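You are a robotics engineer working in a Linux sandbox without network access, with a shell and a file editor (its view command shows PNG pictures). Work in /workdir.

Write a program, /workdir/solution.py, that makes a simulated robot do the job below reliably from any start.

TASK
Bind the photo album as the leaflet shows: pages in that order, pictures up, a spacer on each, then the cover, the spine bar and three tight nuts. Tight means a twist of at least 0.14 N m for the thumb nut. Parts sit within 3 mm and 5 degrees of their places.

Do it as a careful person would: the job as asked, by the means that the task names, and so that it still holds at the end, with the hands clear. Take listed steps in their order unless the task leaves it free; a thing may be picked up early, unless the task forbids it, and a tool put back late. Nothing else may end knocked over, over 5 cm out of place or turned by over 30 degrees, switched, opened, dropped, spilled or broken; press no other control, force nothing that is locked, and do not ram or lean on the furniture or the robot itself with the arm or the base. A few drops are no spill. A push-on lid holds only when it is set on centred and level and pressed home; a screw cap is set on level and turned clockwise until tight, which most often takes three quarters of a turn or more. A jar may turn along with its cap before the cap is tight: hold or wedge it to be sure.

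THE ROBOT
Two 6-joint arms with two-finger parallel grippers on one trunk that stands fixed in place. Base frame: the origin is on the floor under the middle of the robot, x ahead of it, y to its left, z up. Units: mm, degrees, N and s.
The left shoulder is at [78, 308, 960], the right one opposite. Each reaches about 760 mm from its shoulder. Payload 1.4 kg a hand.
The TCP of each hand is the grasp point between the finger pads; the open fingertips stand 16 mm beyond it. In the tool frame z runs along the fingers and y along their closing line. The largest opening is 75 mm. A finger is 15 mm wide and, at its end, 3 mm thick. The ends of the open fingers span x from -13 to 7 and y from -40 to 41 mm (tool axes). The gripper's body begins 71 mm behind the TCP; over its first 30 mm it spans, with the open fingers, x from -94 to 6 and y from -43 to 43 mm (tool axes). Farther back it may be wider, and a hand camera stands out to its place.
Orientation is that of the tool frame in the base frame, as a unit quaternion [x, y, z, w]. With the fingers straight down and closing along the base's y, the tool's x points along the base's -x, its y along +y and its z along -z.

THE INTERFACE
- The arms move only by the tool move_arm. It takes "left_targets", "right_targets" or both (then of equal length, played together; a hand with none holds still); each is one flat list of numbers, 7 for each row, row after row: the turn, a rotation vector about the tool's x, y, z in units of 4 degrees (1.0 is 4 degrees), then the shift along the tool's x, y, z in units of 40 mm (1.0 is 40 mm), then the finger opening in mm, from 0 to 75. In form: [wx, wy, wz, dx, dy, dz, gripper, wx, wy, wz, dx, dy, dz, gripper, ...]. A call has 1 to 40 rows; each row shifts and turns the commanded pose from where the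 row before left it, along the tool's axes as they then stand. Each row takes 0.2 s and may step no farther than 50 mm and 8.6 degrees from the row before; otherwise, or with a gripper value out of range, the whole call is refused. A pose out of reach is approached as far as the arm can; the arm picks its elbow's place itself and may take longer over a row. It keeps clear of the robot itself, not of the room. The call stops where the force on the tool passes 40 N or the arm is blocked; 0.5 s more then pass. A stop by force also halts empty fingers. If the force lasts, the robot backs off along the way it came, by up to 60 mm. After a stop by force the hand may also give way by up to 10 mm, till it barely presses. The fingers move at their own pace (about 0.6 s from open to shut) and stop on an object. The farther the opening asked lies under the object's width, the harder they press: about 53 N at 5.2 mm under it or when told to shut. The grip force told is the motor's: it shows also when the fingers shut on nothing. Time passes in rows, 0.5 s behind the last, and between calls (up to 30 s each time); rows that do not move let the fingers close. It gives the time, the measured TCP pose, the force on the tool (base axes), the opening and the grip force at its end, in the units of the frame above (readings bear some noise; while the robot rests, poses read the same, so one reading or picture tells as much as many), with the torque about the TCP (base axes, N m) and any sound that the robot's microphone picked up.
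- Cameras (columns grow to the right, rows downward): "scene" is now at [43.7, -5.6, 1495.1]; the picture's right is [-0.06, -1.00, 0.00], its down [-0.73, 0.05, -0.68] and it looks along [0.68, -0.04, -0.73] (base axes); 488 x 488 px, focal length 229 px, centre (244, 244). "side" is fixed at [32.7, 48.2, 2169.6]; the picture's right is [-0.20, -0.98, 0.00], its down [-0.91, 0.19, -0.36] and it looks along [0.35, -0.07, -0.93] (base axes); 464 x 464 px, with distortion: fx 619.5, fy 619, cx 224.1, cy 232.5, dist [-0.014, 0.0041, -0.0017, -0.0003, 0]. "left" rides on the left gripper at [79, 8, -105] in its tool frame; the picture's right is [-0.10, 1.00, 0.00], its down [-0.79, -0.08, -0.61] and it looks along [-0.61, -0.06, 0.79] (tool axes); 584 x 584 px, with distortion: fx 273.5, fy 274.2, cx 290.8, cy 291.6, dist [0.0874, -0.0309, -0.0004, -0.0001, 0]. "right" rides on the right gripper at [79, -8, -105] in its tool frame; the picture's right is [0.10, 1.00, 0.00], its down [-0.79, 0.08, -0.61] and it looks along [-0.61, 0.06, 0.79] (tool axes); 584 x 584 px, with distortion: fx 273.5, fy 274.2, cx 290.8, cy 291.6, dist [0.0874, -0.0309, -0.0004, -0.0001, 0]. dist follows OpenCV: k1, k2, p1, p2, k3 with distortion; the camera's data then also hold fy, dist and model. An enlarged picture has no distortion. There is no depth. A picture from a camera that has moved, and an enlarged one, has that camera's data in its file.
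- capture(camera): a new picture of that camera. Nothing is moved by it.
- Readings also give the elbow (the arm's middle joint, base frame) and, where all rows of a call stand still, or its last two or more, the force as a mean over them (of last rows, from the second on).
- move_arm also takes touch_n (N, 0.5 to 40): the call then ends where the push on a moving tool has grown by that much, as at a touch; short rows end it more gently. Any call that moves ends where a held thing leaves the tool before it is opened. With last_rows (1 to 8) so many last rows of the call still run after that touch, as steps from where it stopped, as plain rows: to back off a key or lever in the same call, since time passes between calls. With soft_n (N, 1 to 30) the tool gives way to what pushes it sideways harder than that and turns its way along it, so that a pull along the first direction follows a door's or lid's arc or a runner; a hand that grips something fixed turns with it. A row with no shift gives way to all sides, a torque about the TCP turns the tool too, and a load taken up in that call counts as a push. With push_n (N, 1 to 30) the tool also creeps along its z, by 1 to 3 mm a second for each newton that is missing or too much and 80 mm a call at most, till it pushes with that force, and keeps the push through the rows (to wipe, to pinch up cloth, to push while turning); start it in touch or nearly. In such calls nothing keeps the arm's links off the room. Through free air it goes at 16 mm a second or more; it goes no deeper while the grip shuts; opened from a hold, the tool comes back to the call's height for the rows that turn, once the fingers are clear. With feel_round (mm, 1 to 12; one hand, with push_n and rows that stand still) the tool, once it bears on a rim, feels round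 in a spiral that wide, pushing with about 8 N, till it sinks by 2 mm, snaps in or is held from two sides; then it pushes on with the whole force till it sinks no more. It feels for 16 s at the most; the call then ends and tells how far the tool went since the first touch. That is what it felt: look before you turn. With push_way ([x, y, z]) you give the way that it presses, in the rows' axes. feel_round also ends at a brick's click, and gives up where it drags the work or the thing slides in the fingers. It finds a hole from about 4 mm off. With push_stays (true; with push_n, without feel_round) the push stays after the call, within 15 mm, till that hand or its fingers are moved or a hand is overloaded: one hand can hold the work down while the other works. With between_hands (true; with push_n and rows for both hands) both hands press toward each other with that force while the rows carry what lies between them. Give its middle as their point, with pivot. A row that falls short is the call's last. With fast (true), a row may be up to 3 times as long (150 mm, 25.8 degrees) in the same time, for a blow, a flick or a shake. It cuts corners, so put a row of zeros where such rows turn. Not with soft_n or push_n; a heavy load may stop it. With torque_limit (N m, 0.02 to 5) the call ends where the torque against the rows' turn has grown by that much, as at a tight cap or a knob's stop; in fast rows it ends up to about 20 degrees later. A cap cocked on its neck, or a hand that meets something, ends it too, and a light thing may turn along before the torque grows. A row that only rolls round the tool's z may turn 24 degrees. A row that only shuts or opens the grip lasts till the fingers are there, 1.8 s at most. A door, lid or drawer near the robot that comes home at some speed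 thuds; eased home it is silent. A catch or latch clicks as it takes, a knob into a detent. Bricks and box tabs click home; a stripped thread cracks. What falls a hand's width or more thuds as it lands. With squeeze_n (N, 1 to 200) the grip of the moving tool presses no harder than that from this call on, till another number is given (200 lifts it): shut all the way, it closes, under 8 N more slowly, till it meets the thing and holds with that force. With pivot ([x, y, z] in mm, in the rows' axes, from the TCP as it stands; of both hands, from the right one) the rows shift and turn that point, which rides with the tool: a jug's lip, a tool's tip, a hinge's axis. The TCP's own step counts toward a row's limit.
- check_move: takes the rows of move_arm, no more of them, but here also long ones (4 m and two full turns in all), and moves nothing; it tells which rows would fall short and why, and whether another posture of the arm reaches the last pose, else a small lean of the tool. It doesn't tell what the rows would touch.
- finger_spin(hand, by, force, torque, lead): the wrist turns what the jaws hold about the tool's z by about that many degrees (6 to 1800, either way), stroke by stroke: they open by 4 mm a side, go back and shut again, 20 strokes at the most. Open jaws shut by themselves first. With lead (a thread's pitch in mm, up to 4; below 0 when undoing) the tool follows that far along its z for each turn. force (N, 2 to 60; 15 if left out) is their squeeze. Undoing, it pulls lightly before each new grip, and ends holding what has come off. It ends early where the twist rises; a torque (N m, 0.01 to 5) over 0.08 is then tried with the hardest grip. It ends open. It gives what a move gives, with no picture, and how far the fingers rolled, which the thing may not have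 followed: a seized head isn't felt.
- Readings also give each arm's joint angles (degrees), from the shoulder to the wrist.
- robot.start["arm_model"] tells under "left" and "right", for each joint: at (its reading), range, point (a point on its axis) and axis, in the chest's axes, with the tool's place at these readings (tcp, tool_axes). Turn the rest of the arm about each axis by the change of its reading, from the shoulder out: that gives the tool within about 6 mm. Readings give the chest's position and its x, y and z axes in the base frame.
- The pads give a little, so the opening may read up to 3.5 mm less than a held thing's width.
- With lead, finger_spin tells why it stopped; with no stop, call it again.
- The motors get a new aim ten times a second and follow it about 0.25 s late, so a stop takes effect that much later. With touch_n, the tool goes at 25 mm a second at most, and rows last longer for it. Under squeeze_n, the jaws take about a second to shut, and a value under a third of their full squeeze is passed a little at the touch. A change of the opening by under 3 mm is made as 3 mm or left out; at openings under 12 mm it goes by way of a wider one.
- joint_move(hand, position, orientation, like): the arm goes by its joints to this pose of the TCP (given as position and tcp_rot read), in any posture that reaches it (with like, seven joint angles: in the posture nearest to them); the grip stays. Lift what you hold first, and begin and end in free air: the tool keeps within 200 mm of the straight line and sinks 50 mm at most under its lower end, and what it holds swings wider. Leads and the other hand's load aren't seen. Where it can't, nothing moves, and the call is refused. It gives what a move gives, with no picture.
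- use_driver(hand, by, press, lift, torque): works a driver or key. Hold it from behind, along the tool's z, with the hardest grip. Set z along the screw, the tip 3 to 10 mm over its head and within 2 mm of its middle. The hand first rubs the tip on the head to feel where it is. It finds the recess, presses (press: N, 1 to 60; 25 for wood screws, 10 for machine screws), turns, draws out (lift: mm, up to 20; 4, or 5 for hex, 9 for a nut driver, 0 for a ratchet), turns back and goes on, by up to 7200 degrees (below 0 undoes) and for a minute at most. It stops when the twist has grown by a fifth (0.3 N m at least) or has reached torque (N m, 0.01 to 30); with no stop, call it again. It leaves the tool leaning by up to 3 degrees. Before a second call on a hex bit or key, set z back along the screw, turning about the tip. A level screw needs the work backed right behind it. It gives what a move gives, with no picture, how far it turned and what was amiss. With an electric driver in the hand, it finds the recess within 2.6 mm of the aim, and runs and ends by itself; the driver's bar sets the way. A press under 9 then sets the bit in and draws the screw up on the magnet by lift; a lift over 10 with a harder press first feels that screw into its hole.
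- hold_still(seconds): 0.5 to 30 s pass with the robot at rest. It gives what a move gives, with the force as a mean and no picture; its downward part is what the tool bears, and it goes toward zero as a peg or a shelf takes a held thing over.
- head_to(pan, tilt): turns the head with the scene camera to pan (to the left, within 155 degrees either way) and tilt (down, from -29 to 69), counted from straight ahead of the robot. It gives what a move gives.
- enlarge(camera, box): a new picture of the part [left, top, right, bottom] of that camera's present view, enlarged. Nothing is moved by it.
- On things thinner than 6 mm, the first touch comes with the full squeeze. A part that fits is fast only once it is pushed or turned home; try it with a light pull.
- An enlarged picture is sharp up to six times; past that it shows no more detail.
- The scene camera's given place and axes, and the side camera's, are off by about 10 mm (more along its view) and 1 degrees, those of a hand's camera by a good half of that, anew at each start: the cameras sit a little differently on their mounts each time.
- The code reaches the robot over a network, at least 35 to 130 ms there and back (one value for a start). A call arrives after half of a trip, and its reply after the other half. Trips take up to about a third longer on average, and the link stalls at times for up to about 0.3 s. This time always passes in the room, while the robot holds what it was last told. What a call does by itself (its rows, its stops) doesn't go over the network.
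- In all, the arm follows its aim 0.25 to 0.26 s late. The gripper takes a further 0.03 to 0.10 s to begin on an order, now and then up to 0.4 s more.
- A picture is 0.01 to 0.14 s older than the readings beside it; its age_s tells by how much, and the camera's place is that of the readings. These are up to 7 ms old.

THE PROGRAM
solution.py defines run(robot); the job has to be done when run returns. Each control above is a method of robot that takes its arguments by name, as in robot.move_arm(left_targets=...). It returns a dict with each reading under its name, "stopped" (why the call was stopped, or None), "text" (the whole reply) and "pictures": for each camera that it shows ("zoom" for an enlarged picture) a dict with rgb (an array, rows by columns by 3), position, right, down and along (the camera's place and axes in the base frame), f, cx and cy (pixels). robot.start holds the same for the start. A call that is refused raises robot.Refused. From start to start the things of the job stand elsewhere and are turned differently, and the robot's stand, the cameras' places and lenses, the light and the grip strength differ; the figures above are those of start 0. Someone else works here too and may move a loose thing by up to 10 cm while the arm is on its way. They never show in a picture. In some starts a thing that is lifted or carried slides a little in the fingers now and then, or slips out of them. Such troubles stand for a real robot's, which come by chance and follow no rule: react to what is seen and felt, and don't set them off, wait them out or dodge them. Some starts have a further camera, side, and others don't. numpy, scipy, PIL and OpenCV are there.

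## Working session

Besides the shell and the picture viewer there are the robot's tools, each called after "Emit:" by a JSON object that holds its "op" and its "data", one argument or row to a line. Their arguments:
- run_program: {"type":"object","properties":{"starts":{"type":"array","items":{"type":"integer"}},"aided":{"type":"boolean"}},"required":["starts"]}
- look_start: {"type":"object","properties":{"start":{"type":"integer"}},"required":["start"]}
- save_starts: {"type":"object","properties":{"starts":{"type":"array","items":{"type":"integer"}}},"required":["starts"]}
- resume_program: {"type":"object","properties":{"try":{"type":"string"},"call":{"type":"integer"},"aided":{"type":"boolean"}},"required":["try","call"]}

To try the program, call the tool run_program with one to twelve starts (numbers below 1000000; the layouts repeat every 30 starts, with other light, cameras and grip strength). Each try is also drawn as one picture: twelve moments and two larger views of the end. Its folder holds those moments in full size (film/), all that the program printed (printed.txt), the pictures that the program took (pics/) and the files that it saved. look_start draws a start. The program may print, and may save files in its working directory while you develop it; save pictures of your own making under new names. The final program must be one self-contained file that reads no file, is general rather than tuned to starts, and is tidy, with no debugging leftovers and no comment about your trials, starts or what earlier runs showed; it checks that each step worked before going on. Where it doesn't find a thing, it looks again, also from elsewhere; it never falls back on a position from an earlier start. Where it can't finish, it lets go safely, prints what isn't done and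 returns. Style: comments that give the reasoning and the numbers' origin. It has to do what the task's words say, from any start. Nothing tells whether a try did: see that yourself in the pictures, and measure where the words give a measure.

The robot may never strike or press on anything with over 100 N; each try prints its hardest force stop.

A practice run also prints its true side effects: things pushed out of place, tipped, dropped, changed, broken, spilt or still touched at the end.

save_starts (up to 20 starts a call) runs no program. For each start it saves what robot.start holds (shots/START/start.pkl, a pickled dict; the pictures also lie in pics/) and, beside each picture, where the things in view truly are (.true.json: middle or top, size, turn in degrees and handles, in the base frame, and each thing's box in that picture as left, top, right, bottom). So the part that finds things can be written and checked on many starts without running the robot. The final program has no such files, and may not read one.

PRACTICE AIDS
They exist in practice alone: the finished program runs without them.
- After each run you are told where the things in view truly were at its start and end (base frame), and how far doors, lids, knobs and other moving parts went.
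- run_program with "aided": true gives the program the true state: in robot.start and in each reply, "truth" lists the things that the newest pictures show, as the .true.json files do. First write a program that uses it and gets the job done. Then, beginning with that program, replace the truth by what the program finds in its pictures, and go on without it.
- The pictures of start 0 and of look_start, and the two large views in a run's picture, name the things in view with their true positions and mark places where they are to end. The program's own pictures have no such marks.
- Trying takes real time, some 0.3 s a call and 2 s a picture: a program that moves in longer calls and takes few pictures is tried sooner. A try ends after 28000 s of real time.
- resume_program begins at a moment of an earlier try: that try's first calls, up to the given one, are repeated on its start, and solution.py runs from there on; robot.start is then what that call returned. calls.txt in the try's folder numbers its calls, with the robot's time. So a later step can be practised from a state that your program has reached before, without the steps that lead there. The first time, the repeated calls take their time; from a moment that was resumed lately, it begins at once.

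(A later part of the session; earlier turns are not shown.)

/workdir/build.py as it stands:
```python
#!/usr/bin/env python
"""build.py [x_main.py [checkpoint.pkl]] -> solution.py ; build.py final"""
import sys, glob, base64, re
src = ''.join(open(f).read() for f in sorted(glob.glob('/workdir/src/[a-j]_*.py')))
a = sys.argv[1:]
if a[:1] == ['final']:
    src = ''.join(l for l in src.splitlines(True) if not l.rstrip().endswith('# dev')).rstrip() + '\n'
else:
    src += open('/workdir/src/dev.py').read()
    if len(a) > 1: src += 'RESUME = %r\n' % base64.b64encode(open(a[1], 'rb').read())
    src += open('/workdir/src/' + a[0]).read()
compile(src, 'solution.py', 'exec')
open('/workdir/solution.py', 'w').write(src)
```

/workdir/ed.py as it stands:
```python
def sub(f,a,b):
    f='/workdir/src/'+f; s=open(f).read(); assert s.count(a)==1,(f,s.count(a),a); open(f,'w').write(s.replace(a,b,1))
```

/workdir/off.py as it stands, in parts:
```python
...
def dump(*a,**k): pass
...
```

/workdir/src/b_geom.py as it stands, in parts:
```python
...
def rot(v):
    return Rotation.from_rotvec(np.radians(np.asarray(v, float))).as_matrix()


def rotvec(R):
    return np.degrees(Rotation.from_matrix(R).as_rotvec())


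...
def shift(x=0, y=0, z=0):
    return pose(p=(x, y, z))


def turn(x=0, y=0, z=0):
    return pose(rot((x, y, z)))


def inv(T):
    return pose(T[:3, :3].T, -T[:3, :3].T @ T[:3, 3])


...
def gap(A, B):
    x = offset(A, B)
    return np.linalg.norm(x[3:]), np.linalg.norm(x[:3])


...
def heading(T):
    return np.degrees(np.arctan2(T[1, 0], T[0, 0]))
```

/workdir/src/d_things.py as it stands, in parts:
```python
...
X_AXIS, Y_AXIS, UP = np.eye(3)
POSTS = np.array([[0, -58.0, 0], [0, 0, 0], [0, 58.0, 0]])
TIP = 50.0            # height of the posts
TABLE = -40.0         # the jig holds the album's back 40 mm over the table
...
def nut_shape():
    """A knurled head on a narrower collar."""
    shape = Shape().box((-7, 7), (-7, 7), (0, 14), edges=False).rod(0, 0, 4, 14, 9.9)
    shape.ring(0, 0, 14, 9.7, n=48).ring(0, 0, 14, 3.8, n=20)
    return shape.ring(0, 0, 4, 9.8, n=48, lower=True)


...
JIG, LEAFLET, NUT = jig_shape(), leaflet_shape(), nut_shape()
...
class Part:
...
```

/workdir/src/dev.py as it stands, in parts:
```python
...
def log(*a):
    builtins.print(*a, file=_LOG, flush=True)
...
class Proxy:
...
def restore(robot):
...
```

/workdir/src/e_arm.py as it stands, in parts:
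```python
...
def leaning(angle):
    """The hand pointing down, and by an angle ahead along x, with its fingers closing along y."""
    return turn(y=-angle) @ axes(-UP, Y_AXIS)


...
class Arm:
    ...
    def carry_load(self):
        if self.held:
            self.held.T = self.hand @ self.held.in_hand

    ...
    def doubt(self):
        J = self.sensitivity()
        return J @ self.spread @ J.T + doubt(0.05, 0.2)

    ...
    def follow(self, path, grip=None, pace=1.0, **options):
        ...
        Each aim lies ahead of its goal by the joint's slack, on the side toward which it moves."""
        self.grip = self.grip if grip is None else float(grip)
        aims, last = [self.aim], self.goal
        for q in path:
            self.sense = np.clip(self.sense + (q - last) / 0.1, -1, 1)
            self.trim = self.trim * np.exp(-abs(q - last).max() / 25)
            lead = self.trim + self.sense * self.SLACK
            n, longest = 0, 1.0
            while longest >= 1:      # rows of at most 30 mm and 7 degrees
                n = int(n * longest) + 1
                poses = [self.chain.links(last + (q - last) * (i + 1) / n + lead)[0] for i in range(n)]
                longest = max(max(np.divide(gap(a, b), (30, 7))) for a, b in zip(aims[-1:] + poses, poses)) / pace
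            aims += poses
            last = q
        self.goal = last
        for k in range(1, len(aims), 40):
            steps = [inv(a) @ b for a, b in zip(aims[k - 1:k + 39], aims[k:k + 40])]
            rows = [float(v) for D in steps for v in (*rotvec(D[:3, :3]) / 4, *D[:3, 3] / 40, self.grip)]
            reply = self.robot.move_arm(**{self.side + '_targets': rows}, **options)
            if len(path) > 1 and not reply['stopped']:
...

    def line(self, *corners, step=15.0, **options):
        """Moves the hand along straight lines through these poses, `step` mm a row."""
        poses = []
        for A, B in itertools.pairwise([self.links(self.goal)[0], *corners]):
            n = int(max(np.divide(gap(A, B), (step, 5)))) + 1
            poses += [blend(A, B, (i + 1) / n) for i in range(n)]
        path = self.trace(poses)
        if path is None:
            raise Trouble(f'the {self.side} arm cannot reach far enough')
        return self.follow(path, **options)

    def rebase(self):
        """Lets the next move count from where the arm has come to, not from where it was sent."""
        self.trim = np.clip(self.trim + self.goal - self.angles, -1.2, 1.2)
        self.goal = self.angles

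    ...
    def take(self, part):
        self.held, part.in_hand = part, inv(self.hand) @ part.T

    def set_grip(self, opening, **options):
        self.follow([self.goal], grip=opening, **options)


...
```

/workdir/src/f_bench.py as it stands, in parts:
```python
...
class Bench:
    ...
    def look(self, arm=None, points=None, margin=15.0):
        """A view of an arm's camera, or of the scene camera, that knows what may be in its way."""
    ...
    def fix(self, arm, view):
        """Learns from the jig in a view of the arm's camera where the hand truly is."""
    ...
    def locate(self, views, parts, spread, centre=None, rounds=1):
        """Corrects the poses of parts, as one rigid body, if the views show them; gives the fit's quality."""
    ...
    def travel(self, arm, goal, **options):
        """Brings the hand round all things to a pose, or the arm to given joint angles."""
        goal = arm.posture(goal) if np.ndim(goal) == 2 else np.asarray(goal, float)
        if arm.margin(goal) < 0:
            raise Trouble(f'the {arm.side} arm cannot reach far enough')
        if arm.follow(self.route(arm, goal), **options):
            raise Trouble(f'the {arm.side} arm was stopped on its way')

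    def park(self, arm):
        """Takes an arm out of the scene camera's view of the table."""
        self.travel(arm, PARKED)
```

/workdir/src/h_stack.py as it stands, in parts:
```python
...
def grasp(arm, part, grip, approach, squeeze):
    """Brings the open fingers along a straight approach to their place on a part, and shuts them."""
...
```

View /workdir/v/m.png

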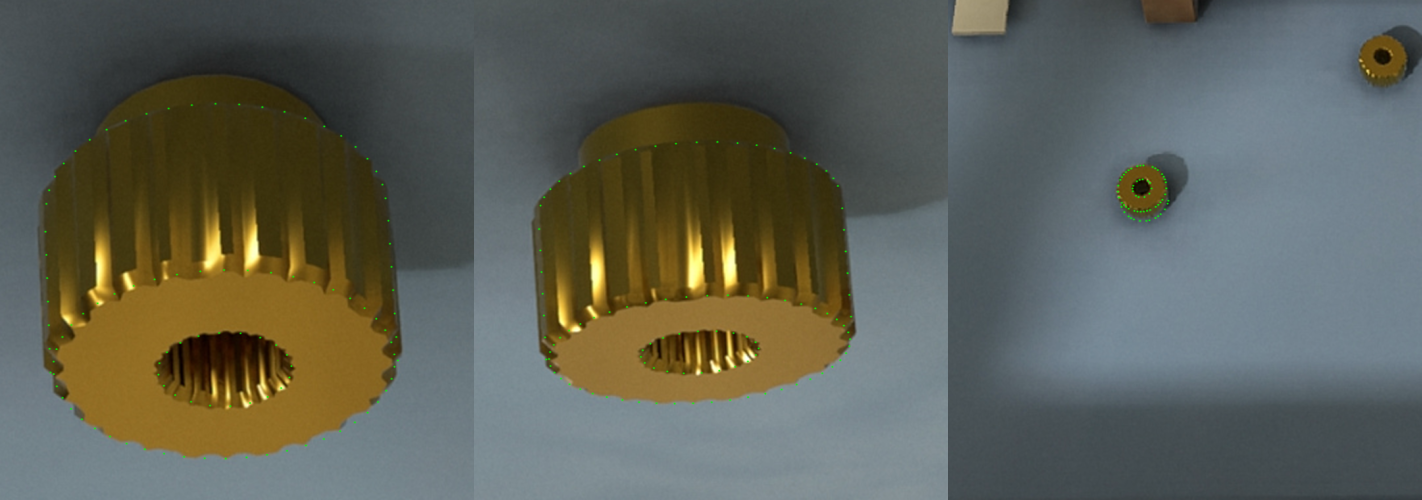

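```bash
cd /workdir; sed -i 's/rod(0, 0, 4, 14, 9.9)/rod(0, 0, 4, 13, 10.15)/; s/ring(0, 0, 4, 9.8, n=48, lower=True)/ring(0, 0, 4, 10, n=48, lower=True)/' src/d_things.py
cat > src/x4.py <<'EOF'
def nut_grip(heading, lean=40):
    return shift(z=9.5) @ turn(z=heading) @ leaning(lean) @ shift(1, 0, -12)
def truth(robot):
    return [(t['centre'], t['yaw'], t['tilt']) + tuple((k, v) for k, v in t.items() if k not in ('name', 'centre', 'yaw', 'tilt', 'size', 'foot_top_z', 'box')) for t in robot.last.get('truth', []) if 'nut' in t['name']][:1]
def run(robot):
    robot = Proxy(robot)
    try:
        bench, order = restore(robot)
        arm = bench.left
        nut = Part('nut', NUT, shift(-216, 91, TABLE)); bench.parts.append(nut)
        G = nut_grip(-105)
        arm.grip = 38
        bench.travel(arm, shift(z=40) @ nut.T @ G)
        bench.locate([bench.look(arm, nut.middle, margin=25)], [nut], doubt((.3, .3, .01), (4, 4, 2)), rounds=3)
        grasp(arm, nut, G, 40 * UP, 20)
        bench.locate([bench.look(arm, nut.middle, margin=25)], [nut], doubt((1, 1, .01), 2), rounds=2)
        arm.take(nut)
        log(inv(nut.in_hand), G)
        arm.line(shift(z=50) @ arm.hand)
        def hand(height, heading): return shift(z=height) @ turn(z=heading + 105) @ inv(nut.in_hand)
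        def report(tag): log(tag, nut.T[:3, 3], rotvec(nut.T[:3, :3] @ rot((0, 0, -heading(nut.T))))[:2], 'F', arm.force, 'T', arm.torque, arm.opening, arm.reply['left_grip_force'], truth(robot), [l for l in arm.reply['text'].splitlines() if 'sound' in l or 'hear' in l])
        bench.travel(arm, hand(TIP + 20, 20))
        for h in (20, 7):
            arm.rebase(); arm.line(hand(TIP + h, 20), step=20)
            own = bench.look(arm, np.vstack([POSTS + (0, 0, 70), POSTS]), margin=15)
            bench.fix(arm, own)
            own = bench.look(arm, [nut.middle, (0, 0, 40)], margin=15)
            scene = bench.look(points=nut.middle, margin=25)
            bench.locate([own, scene], [nut], doubt((1, 1, .01), 1.5), rounds=2)
            report('hover')
        push = np.zeros(3)
        for h in (3, -3, -5, -6, -7, -8):
            if h > -4: arm.rebase()
            else: push -= nut.T[:3, 3] * (.9, .9, 0)
            arm.line(shift(*push) @ hand(TIP + h, 20), step=20)
            report('down %d' % h)
        dump('nut', bench.look(arm, (0, 0, 50), margin=22), [nut.thing])
        report('seated')
        z = nut.T[2, 3] - 3
        for k in range(16):
            arm.line(*[hand(z, a) for a in np.linspace(20, -85, 16)[1:]], step=30, spin=7.1)
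            report('stroke %d' % k)
            z = nut.T[2, 3]
            if k < 1:
                arm.line(*[hand(z - 3, -85)], step=30)
            arm.set_grip(28)
            view = bench.look(arm, (0, 0, 50), margin=22)
            keep = nut.in_hand; arm.held = None
            bench.locate([view], [nut], doubt((1, 1, .01), 1.5), rounds=2)
            report('open')
            arm.line(*[hand(z, a) for a in np.linspace(-85, 20, 16)[1:]], step=30, spin=7.1)
            arm.rebase(); arm.line(hand(z, 20))
            arm.set_grip(0, squeeze_n=20)
            arm.held = nut; arm.carry_load()
            report('shut')
            z -= 0.3
        arm.set_grip(30); arm.held = None; arm.line(shift(z=40) @ arm.hand); bench.park(arm)
        dump('scene', bench.look(points=(0, 0, 50), margin=25))
    except Exception:
        log(traceback.format_exc())
EOF
python - <<'EOF'
from ed import sub
sub('e_arm.py','def line(self, *corners, step=15.0, **options):','def line(self, *corners, step=15.0, spin=5.0, **options):')
sub('e_arm.py','(step, 5)))) + 1','(step, spin)))) + 1')
sub('e_arm.py','`step` mm a row.','at most `step` mm and `spin` degrees a row.')
sub('e_arm.py','rows of at most 30 mm and 7 degrees','rows of at most 30 mm and 8 degrees')
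sub('e_arm.py','gap(a, b), (30, 7))','gap(a, b), (30, 8))')
EOF
python build.py x4.py runs/021_start6/cp_ready.pkl
```

```text
(no output)
```

Emit:
{"op": "resume_program", "data": {
  "try": "021_start6",
  "call": 44,
  "aided": true
}}

```text
start 6: the program ran to its end; ended at 312 s after 148 calls; force stops 0; side effects: none; picture: runs/026_start6/film.png
truly, at the start (base frame, mm): purple album page middle [470.0, -245.0, 824.0], turned 90.0 degrees; spacer strip middle [480.0, 173.0, 756.0], turned -90.0 degrees; blue album page middle [470.0, -347.0, 824.0], turned 90.0 degrees; spacer strip middle [480.0, 217.0, 756.0], turned -90.0 degrees; green album page middle [470.0, -177.0, 824.0], turned 90.0 degrees; spacer strip middle [480.0, 261.0, 756.0], turned -90.0 degrees; yellow album page middle [470.0, -313.0, 824.0], turned 90.0 degrees; spacer strip middle [480.0, 305.0, 756.0], turned -90.0 degrees; orange album page middle [470.0, -381.0, 824.0], turned 90.0 degrees; spacer strip middle [480.0, 349.0, 756.0], turned -90.0 degrees; red album page middle [470.0, -211.0, 824.0], turned 90.0 degrees; spacer strip middle [480.0, 393.0, 756.0], turned -90.0 degrees; album front cover middle [470.0, -280.0, 818.0], turned 90.0 degrees; spine bar middle [480.0, 437.0, 758.0], turned -90.0 degrees; thumb nut middle [328.0, 101.0, 747.0], turned 76.0 degrees; thumb nut middle [384.0, 3.0, 747.0], turned 29.0 degrees
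truly, at the end (base frame, mm): purple album page middle [470.0, -245.0, 824.0], turned 90.0 degrees; spacer strip middle [480.0, 173.0, 756.0], turned -90.0 degrees; blue album page middle [470.0, -347.0, 824.0], turned 90.0 degrees; spacer strip middle [480.0, 217.0, 756.0], turned -90.0 degrees; green album page middle [470.0, -177.0, 824.0], turned 90.0 degrees; spacer strip middle [480.0, 261.0, 756.0], turned -90.0 degrees; yellow album page middle [470.0, -313.0, 824.0], turned 90.0 degrees; spacer strip middle [480.0, 305.0, 756.0], turned -90.0 degrees; orange album page middle [470.0, -381.0, 824.0], turned 90.0 degrees; spacer strip middle [480.0, 349.0, 756.0], turned -90.0 degrees; red album page middle [470.0, -211.0, 824.0], turned 90.0 degrees; spacer strip middle [480.0, 393.0, 756.0], turned -90.0 degrees; album front cover middle [470.0, -280.0, 818.0], turned 90.0 degrees; spine bar middle [480.0, 437.0, 758.0], turned -90.0 degrees; thumb nut middle [519.0, 28.0, 787.0], turned -26.0 degrees; thumb nut middle [384.0, 3.0, 747.0], turned 29.0 degrees
```

```bash
cd /workdir; ./lg | cut -c1-190
```

```text
/workdir/runs/026_start6

  locate nut [0.55] [ 0.06 -0.01  0.   -3.36 -2.73 -1.91] [0.29 0.29 0.01 0.32 0.82 0.52] #1
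at grasp [-0.17  0.09 -0.1   0.29 -0.73  0.26] [ 1.   0.5 -0.3]
shut 19.2 15.8 [-0.31  0.09 -0.06 -1.44 -0.99 -0.17] [ 1.5 -0.3  1.6]
  locate nut [0.73] [ 0.01 -0.26  0.   -1.56 -0.06  0.75] [0.55 0.59 0.01 0.39 0.99 0.28] #2
[[ 0.2   0.97 -0.17  2.35]
 [ 0.74 -0.26 -0.62  7.27]
 [-0.65 -0.   -0.76 17.06]
 [ 0.    0.    0.    1.  ]] [[ 0.2   0.97 -0.17  2.19]
 [ 0.74 -0.26 -0.62  8.19]
 [-0.64  0.   -0.77 18.05]
 [ 0.    0.    0.    1.  ]]
  fix left 0.61 [-0.04  0.15  0.    0.91  0.9  -0.2 ] [0.12 0.27 0.14 0.35 0.19 0.25] #3
  locate nut [0.77 0.  ] [ 0.    0.12 -0.    0.08  0.07 -0.05] [0.59 0.53 0.01 0.94 0.29 0.25] #4 #5
hover [ 0.36  0.21 69.06] [0.06 0.26] F [-2.8  3.3 -0.2] T [-0.04  0.01 -0.02] 19.2 16.2 [([541.0, 9.0, 857.0], -160.0, 0)] []
  fix left 0.59 [-0.01  0.08  0.03 -0.01 -0.18  0.11] [0.09 0.2  0.11 0.24 0.12 0.19] #6
  locate nut [0.78 0.  ] [ 0.12  0.03  0.   -0.05  0.02  0.01] [0.58 0.52 0.01 0.91 0.27 0.25] #7 #8
hover [ 0.03 -0.88 58.8 ] [0.12 0.36] F [1.8 0.3 0.7] T [ 0.05  0.03 -0.01] 19.2 16.3 [([541.0, 8.0, 847.0], -160.0, 0)] []
down 3 [-0.64 -0.24 50.93] [-0.11  0.04] F [10.1 -8.5 -0.7] T [ 0.03  0.09 -0.09] 19.2 16.5 [([540.0, 9.0, 838.0], -160.0, 0)] []
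down -3 [-0.15  0.14 49.51] [ 0.03 -0.1 ] F [-0.2 -1.   0.8] T [0.02 0.03 0.05] 19.2 16.4 [([541.0, 9.0, 837.0], -160.0, 0)] []
down -5 [ 0.08  0.02 49.2 ] [ 0.04 -0.11] F [-2.2  2.8  0.4] T [-0.06  0.05 -0.01] 19.2 15.7 [([541.0, 9.0, 837.0], -160.0, 1)] []
down -6 [ 0.68 -0.64 49.39] [-0.13 -0.26] F [-0.7  0.3  1.3] T [ 0.01  0.04 -0.02] 19.2 16.3 [([541.0, 8.0, 837.0], -160.0, 1)] []
down -7 [ 0.9  -0.74 49.95] [-0.25 -0.46] F [-1.   0.7  0.4] T [ 0.01  0.04 -0.01] 19.2 16.7 [([542.0, 8.0, 837.0], -160.0, 1)] []
down -8 [ 0.85 -0.62 49.71] [-0.31 -0.56] F [ 2.7 -2.5  2. ] T [-0.04  0.17 -0.03] 19.2 16.1 [([542.0, 8.0, 837.0], -160.0, 1)] [] #9
seated [ 0.94 -0.67 49.67] [-0.33 -0.58] F [ 2.5 -2.6  1.5] T [ 0.02  0.11 -0.01] 19.2 16.5 [([542.0, 8.0, 837.0], -160.0, 1)] []
stroke 0 [-0.49 -0.74 48.63] [-0.11 -0.12] F [-12.3   4.3  -1. ] T [ 0.05 -0.09  0.1 ] 19.0 17.3 [([544.0, 13.0, 837.0], 101.0, 1)] []
  locate nut [0.19] [ 0.03 -0.08  0.   -1.95  0.53 -1.39] [0.75 0.89 0.01 0.29 1.26 0.34] #10
open [ 0.91 -0.97 47.42] [-0.24 -0.24] F [ 0.8 -1.2  0.5] T [0.   0.03 0.03] 28.1 0.1 [([518.0, 29.0, 787.0], -26.0, 0)] []
shut [-0.52 -0.88 46.77] [0.07 0.39] F [ 2.5 -1.9  0.6] T [-0.02  0.06 -0.06] 4.8 19.9 [([518.0, 28.0, 787.0], -27.0, 0)] []
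STOPPED left stopped in row 9 (left hand): the held thing left the tool; the commanded pose is now the measured one [ 1.4 -1.2 -0.1]
stroke 1 [ 0.04 -0.11 50.52] [-0.25 -0.07] F [ 1.4 -1.2 -0.1] T [-0.01  0.    0.04] 0.0 45.2 [([519.0, 28.0, 787.0], -27.0, 0)] []
  locate nut [0.07] [ 0.03  0.08  0.    0.15  0.28 -0.38] [0.89 0.92 0.01 1.09 1.08 0.41] #11
open [ 0.21 -0.04 50.61] [-0.19 -0.13] F [-0.3  0.4  0.8] T [-0.01  0.03  0.  ] 28.1 0.0 [([519.0, 28.0, 787.0], -27.0, 0)] []
shut [ 0.94 -1.19 50.28] [-0.06 -0.63] F [ 0.9 -1.3  1.1] T [ 0.02  0.01 -0.01] 0.0 32.7 [([519.0, 28.0, 787.0], -26.0, 0)] []
stroke 2 [-1.37 -0.36 51.6 ] [-0.01 -0.3 ] F [-12.7   4.9  -0.1] T [-0.01 -0.03  0.05] 0.0 32.9 [([519.0, 28.0, 787.0], -26.0, 0)] []
  locate nut [0.15] [ 0.18  0.01  0.    0.39  0.79 -3.08] [0.75 0.9  0.01 0.34 1.34 0.37] #12
open [-0.32 -0.11 51.02] [-0.01 -0.19] F [-3.8  0.4 -0.8] T [ 0.01 -0.04  0.03] 28.1 0.1 [([519.0, 28.0, 787.0], -26.0, 0)] []
shut [-0.84 -0.64 51.36] [0.16 0.14] F [-1.4  1.2  0. ] T [0.   0.03 0.04] 0.0 33.5 [([519.0, 28.0, 787.0], -26.0, 0)] []
stroke 3 [-0.65 -0.32 52.44] [-0.26 -0.01] F [-9.8  2.9 -0.3] T [ 0.04 -0.08  0.1 ] 0.0 34.0 [([519.0, 28.0, 787.0], -26.0, 0)] []
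  locate nut [0.07] [-0.05 -0.02  0.   -0.05  0.   -0.51] [0.9  0.92 0.01 0.89 1.39 0.43] #13
open [ 0.49 -0.62 52.84] [-0.23 -0.33] F [-4.   1.2  0.4] T [ 0.01 -0.03 -0.02] 28.1 0.1 [([519.0, 28.0, 787.0], -26.0, 0)] []
shut [-0.68 -1.22 50.52] [0.22 0.14] F [ 0.9  0.  -1.2] T [-0.01  0.01  0.  ] 0.0 33.9 [([519.0, 28.0, 787.0], -26.0, 0)] []
stroke 4 [-1.    0.04 53.67] [-0.14 -0.08] F [-12.6   3.8  -0.7] T [ 0.02 -0.02  0.08] 0.0 33.4 [([519.0, 28.0, 787.0], -26.0, 0)] []
  locate nut [0.07] [-0.01 -0.07  0.   -0.38  0.25 -0.69] [0.94 0.93 0.01 0.43 1.37 0.43] #14
open [-1.    0.12 54.02] [-0.11 -0.08] F [-4.3  1.1 -0.1] T [-0.02 -0.05  0.01] 28.1 0.1 [([519.0, 28.0, 787.0], -26.0, 0)] []
shut [-0.97 -1.16 51.74] [-0.03  0.49] F [-5.4  5.7 -0.3] T [ 0.   -0.02 -0.01] 0.0 33.5 [([519.0, 28.0, 787.0], -26.0, 0)] []
stroke 5 [-2.39  0.53 53.58] [-0.07  0.26] F [-7.6  2.3 -0.8] T [-0.01 -0.09  0.08] 0.0 33.8 [([519.0, 28.0, 787.0], -26.0, 0)] []
  locate nut [0.07] [-0.15 -0.03  0.   -0.4   0.34 -1.16] [0.93 0.94 0.01 0.48 1.38 0.44] #15
open [-0.87  0.11 55.7 ] [-0.14 -0.07] F [-6.2  1.9 -0.8] T [-0.05 -0.06  0.03] 28.1 0.2 [([519.0, 28.0, 787.0], -26.0, 0)] []
shut [-1.4  -0.86 48.84] [-0.13  0.52] F [-6.5  6.6 -1.1] T [-0.02 -0.05 -0.01] 0.0 33.6 [([519.0, 28.0, 787.0], -26.0, 0)] []
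stroke 6 [-0.42 -0.22 54.29] [ 0.04 -0.03] F [-11.6   3.7  -1.2] T [ 0.02 -0.07  0.06] 0.0 33.5 [([519.0, 28.0, 787.0], -26.0, 0)] []
  locate nut [0.07] [-0.03 -0.06  0.   -0.47  0.05 -0.06] [0.91 0.94 0.01 0.46 1.39 0.42] #16
open [-0.35 -0.24 53.33] [ 0.01 -0.11] F [0.  0.6 0.1] T [-0.02  0.   -0.01] 28.1 0.0 [([519.0, 28.0, 787.0], -26.0, 0)] []
shut [-1.36 -0.59 51.94] [0.15 0.42] F [ 0.2 -0.2 -0.2] T [-0.03  0.01  0.01] 0.0 26.2 [([519.0, 28.0, 787.0], -26.0, 0)] []
stroke 7 [-1.19 -0.06 54.96] [-0.06  0.01] F [-13.1   4.4  -1. ] T [ 0.01 -0.05  0.08] 0.0 26.0 [([519.0, 28.0, 787.0], -26.0, 0)] []
  locate nut [0.08] [-0.13 -0.1  -0.   -2.06  0.41 -1.03] [0.94 0.93 0.01 0.32 1.33 0.43] #17
open [-0.82 -0.14 55.41] [-0.04 -0.21] F [-3.6  1.  -0.1] T [ 0.01 -0.03 -0.01] 28.1 0.0 [([519.0, 28.0, 787.0], -26.0, 0)] []
shut [ 1.55 -1.75 53.52] [-0.6   0.01] F [ 0.6 -0.4 -0.4] T [-0.01 -0.01  0.01] 0.0 34.7 [([519.0, 28.0, 787.0], -26.0, 0)] []
stroke 8 [-0.94 -0.66 56.06] [ 0.3  -0.17] F [-10.6   3.7  -1. ] T [-0.01 -0.02  0.06] 0.0 34.4 [([519.0, 28.0, 787.0], -26.0, 0)] []
  locate nut [0.06] [-0.1  -0.02  0.   -0.6   0.43 -1.36] [0.95 0.95 0.01 0.47 1.38 0.45] #18
open [-0.62 -0.27 56.8 ] [-0.04 -0.04] F [ 0.3 -0.3  0.8] T [ 0.04 -0.01  0.09] 28.1 0.1 [([519.0, 28.0, 787.0], -26.0, 0)] []
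shut [ 0.28 -1.85 55.92] [-0.52  0.25] F [ 6.5 -7.3  1. ] T [0.08 0.02 0.06] 0.0 33.9 [([519.0, 28.0, 787.0], -26.0, 0)] []
stroke 9 [-1.    0.25 56.86] [ 0.16 -0.05] F [-12.2   4.3  -0.8] T [ 0.04 -0.1   0.1 ] 0.0 34.3 [([519.0, 28.0, 787.0], -26.0, 0)] []
  locate nut [0.06] [ 0.06 -0.01 -0.   -0.04 -0.32  0.94] [1.   0.99 0.01 1.35 1.42 0.54] #19
open [-0.49  0.26 58.04] [ 0.18 -0.1 ] F [-5.2  0.8 -0.2] T [ 0.03 -0.02  0.05] 28.1 0.0 [([519.0, 28.0, 787.0], -26.0, 0)] []
shut [-0.5  -2.36 54.23] [-0.22  0.39] F [-2.8  2.4 -0.2] T [-0.03 -0.05 -0.05] 0.0 33.9 [([519.0, 28.0, 787.0], -26.0, 0)] []
stroke 10 [-1.33 -0.31 57.15] [0.07 0.03] F [-12.5   4.5  -0.5] T [ 0.01 -0.05  0.06] 0.0 34.0 [([519.0, 28.0, 787.0], -26.0, 0)] []
  locate nut [0.05] [-0.09  0.01 -0.    0.11  0.4  -1.31] [0.96 0.95 0.01 0.97 1.4  0.47] #20
open [-0.78 -0.26 56.81] [ 0.09 -0.15] F [ 2.1 -1.   0.5] T [ 0.03 -0.02  0.05] 28.1 0.0 [([519.0, 28.0, 787.0], -26.0, 0)] []
shut [ 1.73 -0.44 55.27] [-0.33  0.09] F [-2.5  1.9 -0.2] T [-0.01 -0.01 -0.03] 0.0 26.6 [([519.0, 28.0, 787.0], -26.0, 0)] []
stroke 11 [-1.28 -0.09 57.52] [-0.03 -0.09] F [-12.3   3.4  -0.6] T [-0.04 -0.03  0.06] 0.0 26.5 [([519.0, 28.0, 787.0], -26.0, 0)] []
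  locate nut [0.05] [-0.11 -0.04 -0.   -0.4   0.41 -1.33] [0.98 0.95 0.01 0.5  1.39 0.47] #21
open [-1.06 -0.19 56.64] [-0.04 -0.09] F [ 0.7 -0.9 -0.5] T [0.01 0.04 0.05] 28.1 0.1 [([519.0, 28.0, 787.0], -26.0, 0)] []
shut [ 0.14  0.21 55.05] [-0.26  0.42] F [ 2.  -2.   0.3] T [0.   0.01 0.01] 0.0 33.5 [([519.0, 28.0, 787.0], -26.0, 0)] []
stroke 12 [-1.59  0.06 57.45] [ 0.38 -0.05] F [-7.9  2.6 -0.2] T [ 0.04 -0.06  0.07] 0.0 33.9 [([519.0, 28.0, 787.0], -26.0, 0)] []
  locate nut [0.07] [ 0.06 -0.    0.    0.17 -0.28  0.81] [0.99 0.99 0.01 0.76 1.41 0.53] #22
open [-0.41 -0.08 58.43] [ 0.3  -0.42] F [-1.5 -0.3 -0.1] T [-0.03 -0.06  0.05] 28.1 0.0 [([519.0, 28.0, 787.0], -26.0, 0)] []
shut [-0.93 -0.95 56.55] [-0.02  0.63] F [ 4.7 -6.1  1.2] T [0.05 0.03 0.02] 0.0 34.1 [([519.0, 28.0, 787.0], -26.0, 0)] []
stroke 13 [-0.97 -0.39 57.93] [0.13 0.  ] F [-11.3   3.4  -2.5] T [ 0.02 -0.07  0.1 ] 0.0 33.9 [([519.0, 28.0, 787.0], -26.0, 0)] []
  locate nut [0.06] [ 0.05 -0.    0.   -0.01 -0.23  0.74] [0.99 0.99 0.01 1.03 1.42 0.54] #23
open [-0.48 -0.46 58.07] [ 0.12 -0.12] F [ 1.4 -1.8  1.5] T [-0.01  0.04  0.02] 28.1 0.0 [([519.0, 28.0, 787.0], -26.0, 0)] []
shut [-0.   -2.34 54.59] [-0.43  0.22] F [ 2.6 -1.2  0.8] T [0.   0.01 0.  ] 0.0 33.7 [([519.0, 28.0, 787.0], -26.0, 0)] []
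stroke 14 [-1.1   0.36 58.33] [ 0.46 -0.12] F [-10.4   2.9  -0.6] T [ 0.   -0.05  0.07] 0.0 33.2 [([519.0, 28.0, 787.0], -26.0, 0)] []
  locate nut [0.06] [ 0.02  0.01 -0.    0.01 -0.09  0.28] [0.99 0.99 0.01 1.28 1.42 0.55] #24
open [-0.89 -0.58 58.85] [-0.01  0.  ] F [-4.   1.7  0.4] T [-0.01 -0.01  0.02] 28.1 0.0 [([519.0, 28.0, 787.0], -26.0, 0)] []
shut [-0.84 -0.96 56.96] [-0.11  0.47] F [-1.  -0.8  0. ] T [-0.02  0.02 -0.05] 0.0 34.3 [([519.0, 28.0, 787.0], -26.0, 0)] []
stroke 15 [-1.37 -0.4  58.63] [-0.02  0.07] F [-14.6   4.   -1.1] T [ 0.01 -0.08  0.08] 0.0 33.8 [([519.0, 28.0, 787.0], -26.0, 0)] []
  locate nut [0.05] [ 0.04 -0.01 -0.   -0.03 -0.19  0.57] [1.   1.   0.01 1.45 1.43 0.55] #25
open [-0.62 -0.53 58.28] [-0.07 -0.15] F [ 1.5 -0.3  0.1] T [0.02 0.03 0.04] 28.1 0.0 [([519.0, 28.0, 787.0], -26.0, 0)] []
shut [-1.47 -1.43 57.35] [-0.02  0.63] F [ 1.4 -2.1  0.5] T [ 0.01  0.08 -0.05] 0.0 33.4 [([519.0, 28.0, 787.0], -26.0, 0)] [] #26
```

```bash
cd /workdir; ls; wc -l src/*.py x*.py; cat build.py
```

```text
am.py
am2.py
ba.py
build.py
ed.py
fake.py
fb.py
kin.py
lg
mont.py
nuts_true.pkl
off.py
pics
poses9.pkl
poses9b.pkl
probe.npy
probe.pkl
runs
sh.py
shots
solution.py
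src
start0
t.py
t2.py
v
   13 src/a_head.py
   71 src/b_geom.py
  288 src/c_vision.py
  104 src/d_things.py
   48 src/dev.py
  310 src/e_arm.py
  149 src/f_bench.py
  152 src/g_survey.py
  196 src/h_stack.py
   30 src/x1.py
   15 src/x2.py
   10 src/x3.py
   60 src/x4.py
   34 src/x5.py
  110 src/x_base.py
 1590 total
#!/usr/bin/env python
"""build.py [x_main.py [checkpoint.pkl]] -> solution.py ; build.py final"""
import sys, glob, base64, re
src = ''.join(open(f).read() for f in sorted(glob.glob('/workdir/src/[a-j]_*.py')))
a = sys.argv[1:]
if a[:1] == ['final']:
    src = ''.join(l for l in src.splitlines(True) if not l.rstrip().endswith('# dev')).rstrip() + '\n'
else:
    src += open('/workdir/src/dev.py').read()
    if len(a) > 1: src += 'RESUME = %r\n' % base64.b64encode(open(a[1], 'rb').read())
    src += open('/workdir/src/' + a[0]).read()
compile(src, 'solution.py', 'exec')
open('/workdir/solution.py', 'w').write(src)wc: 'x*.py': No such file or directory
```

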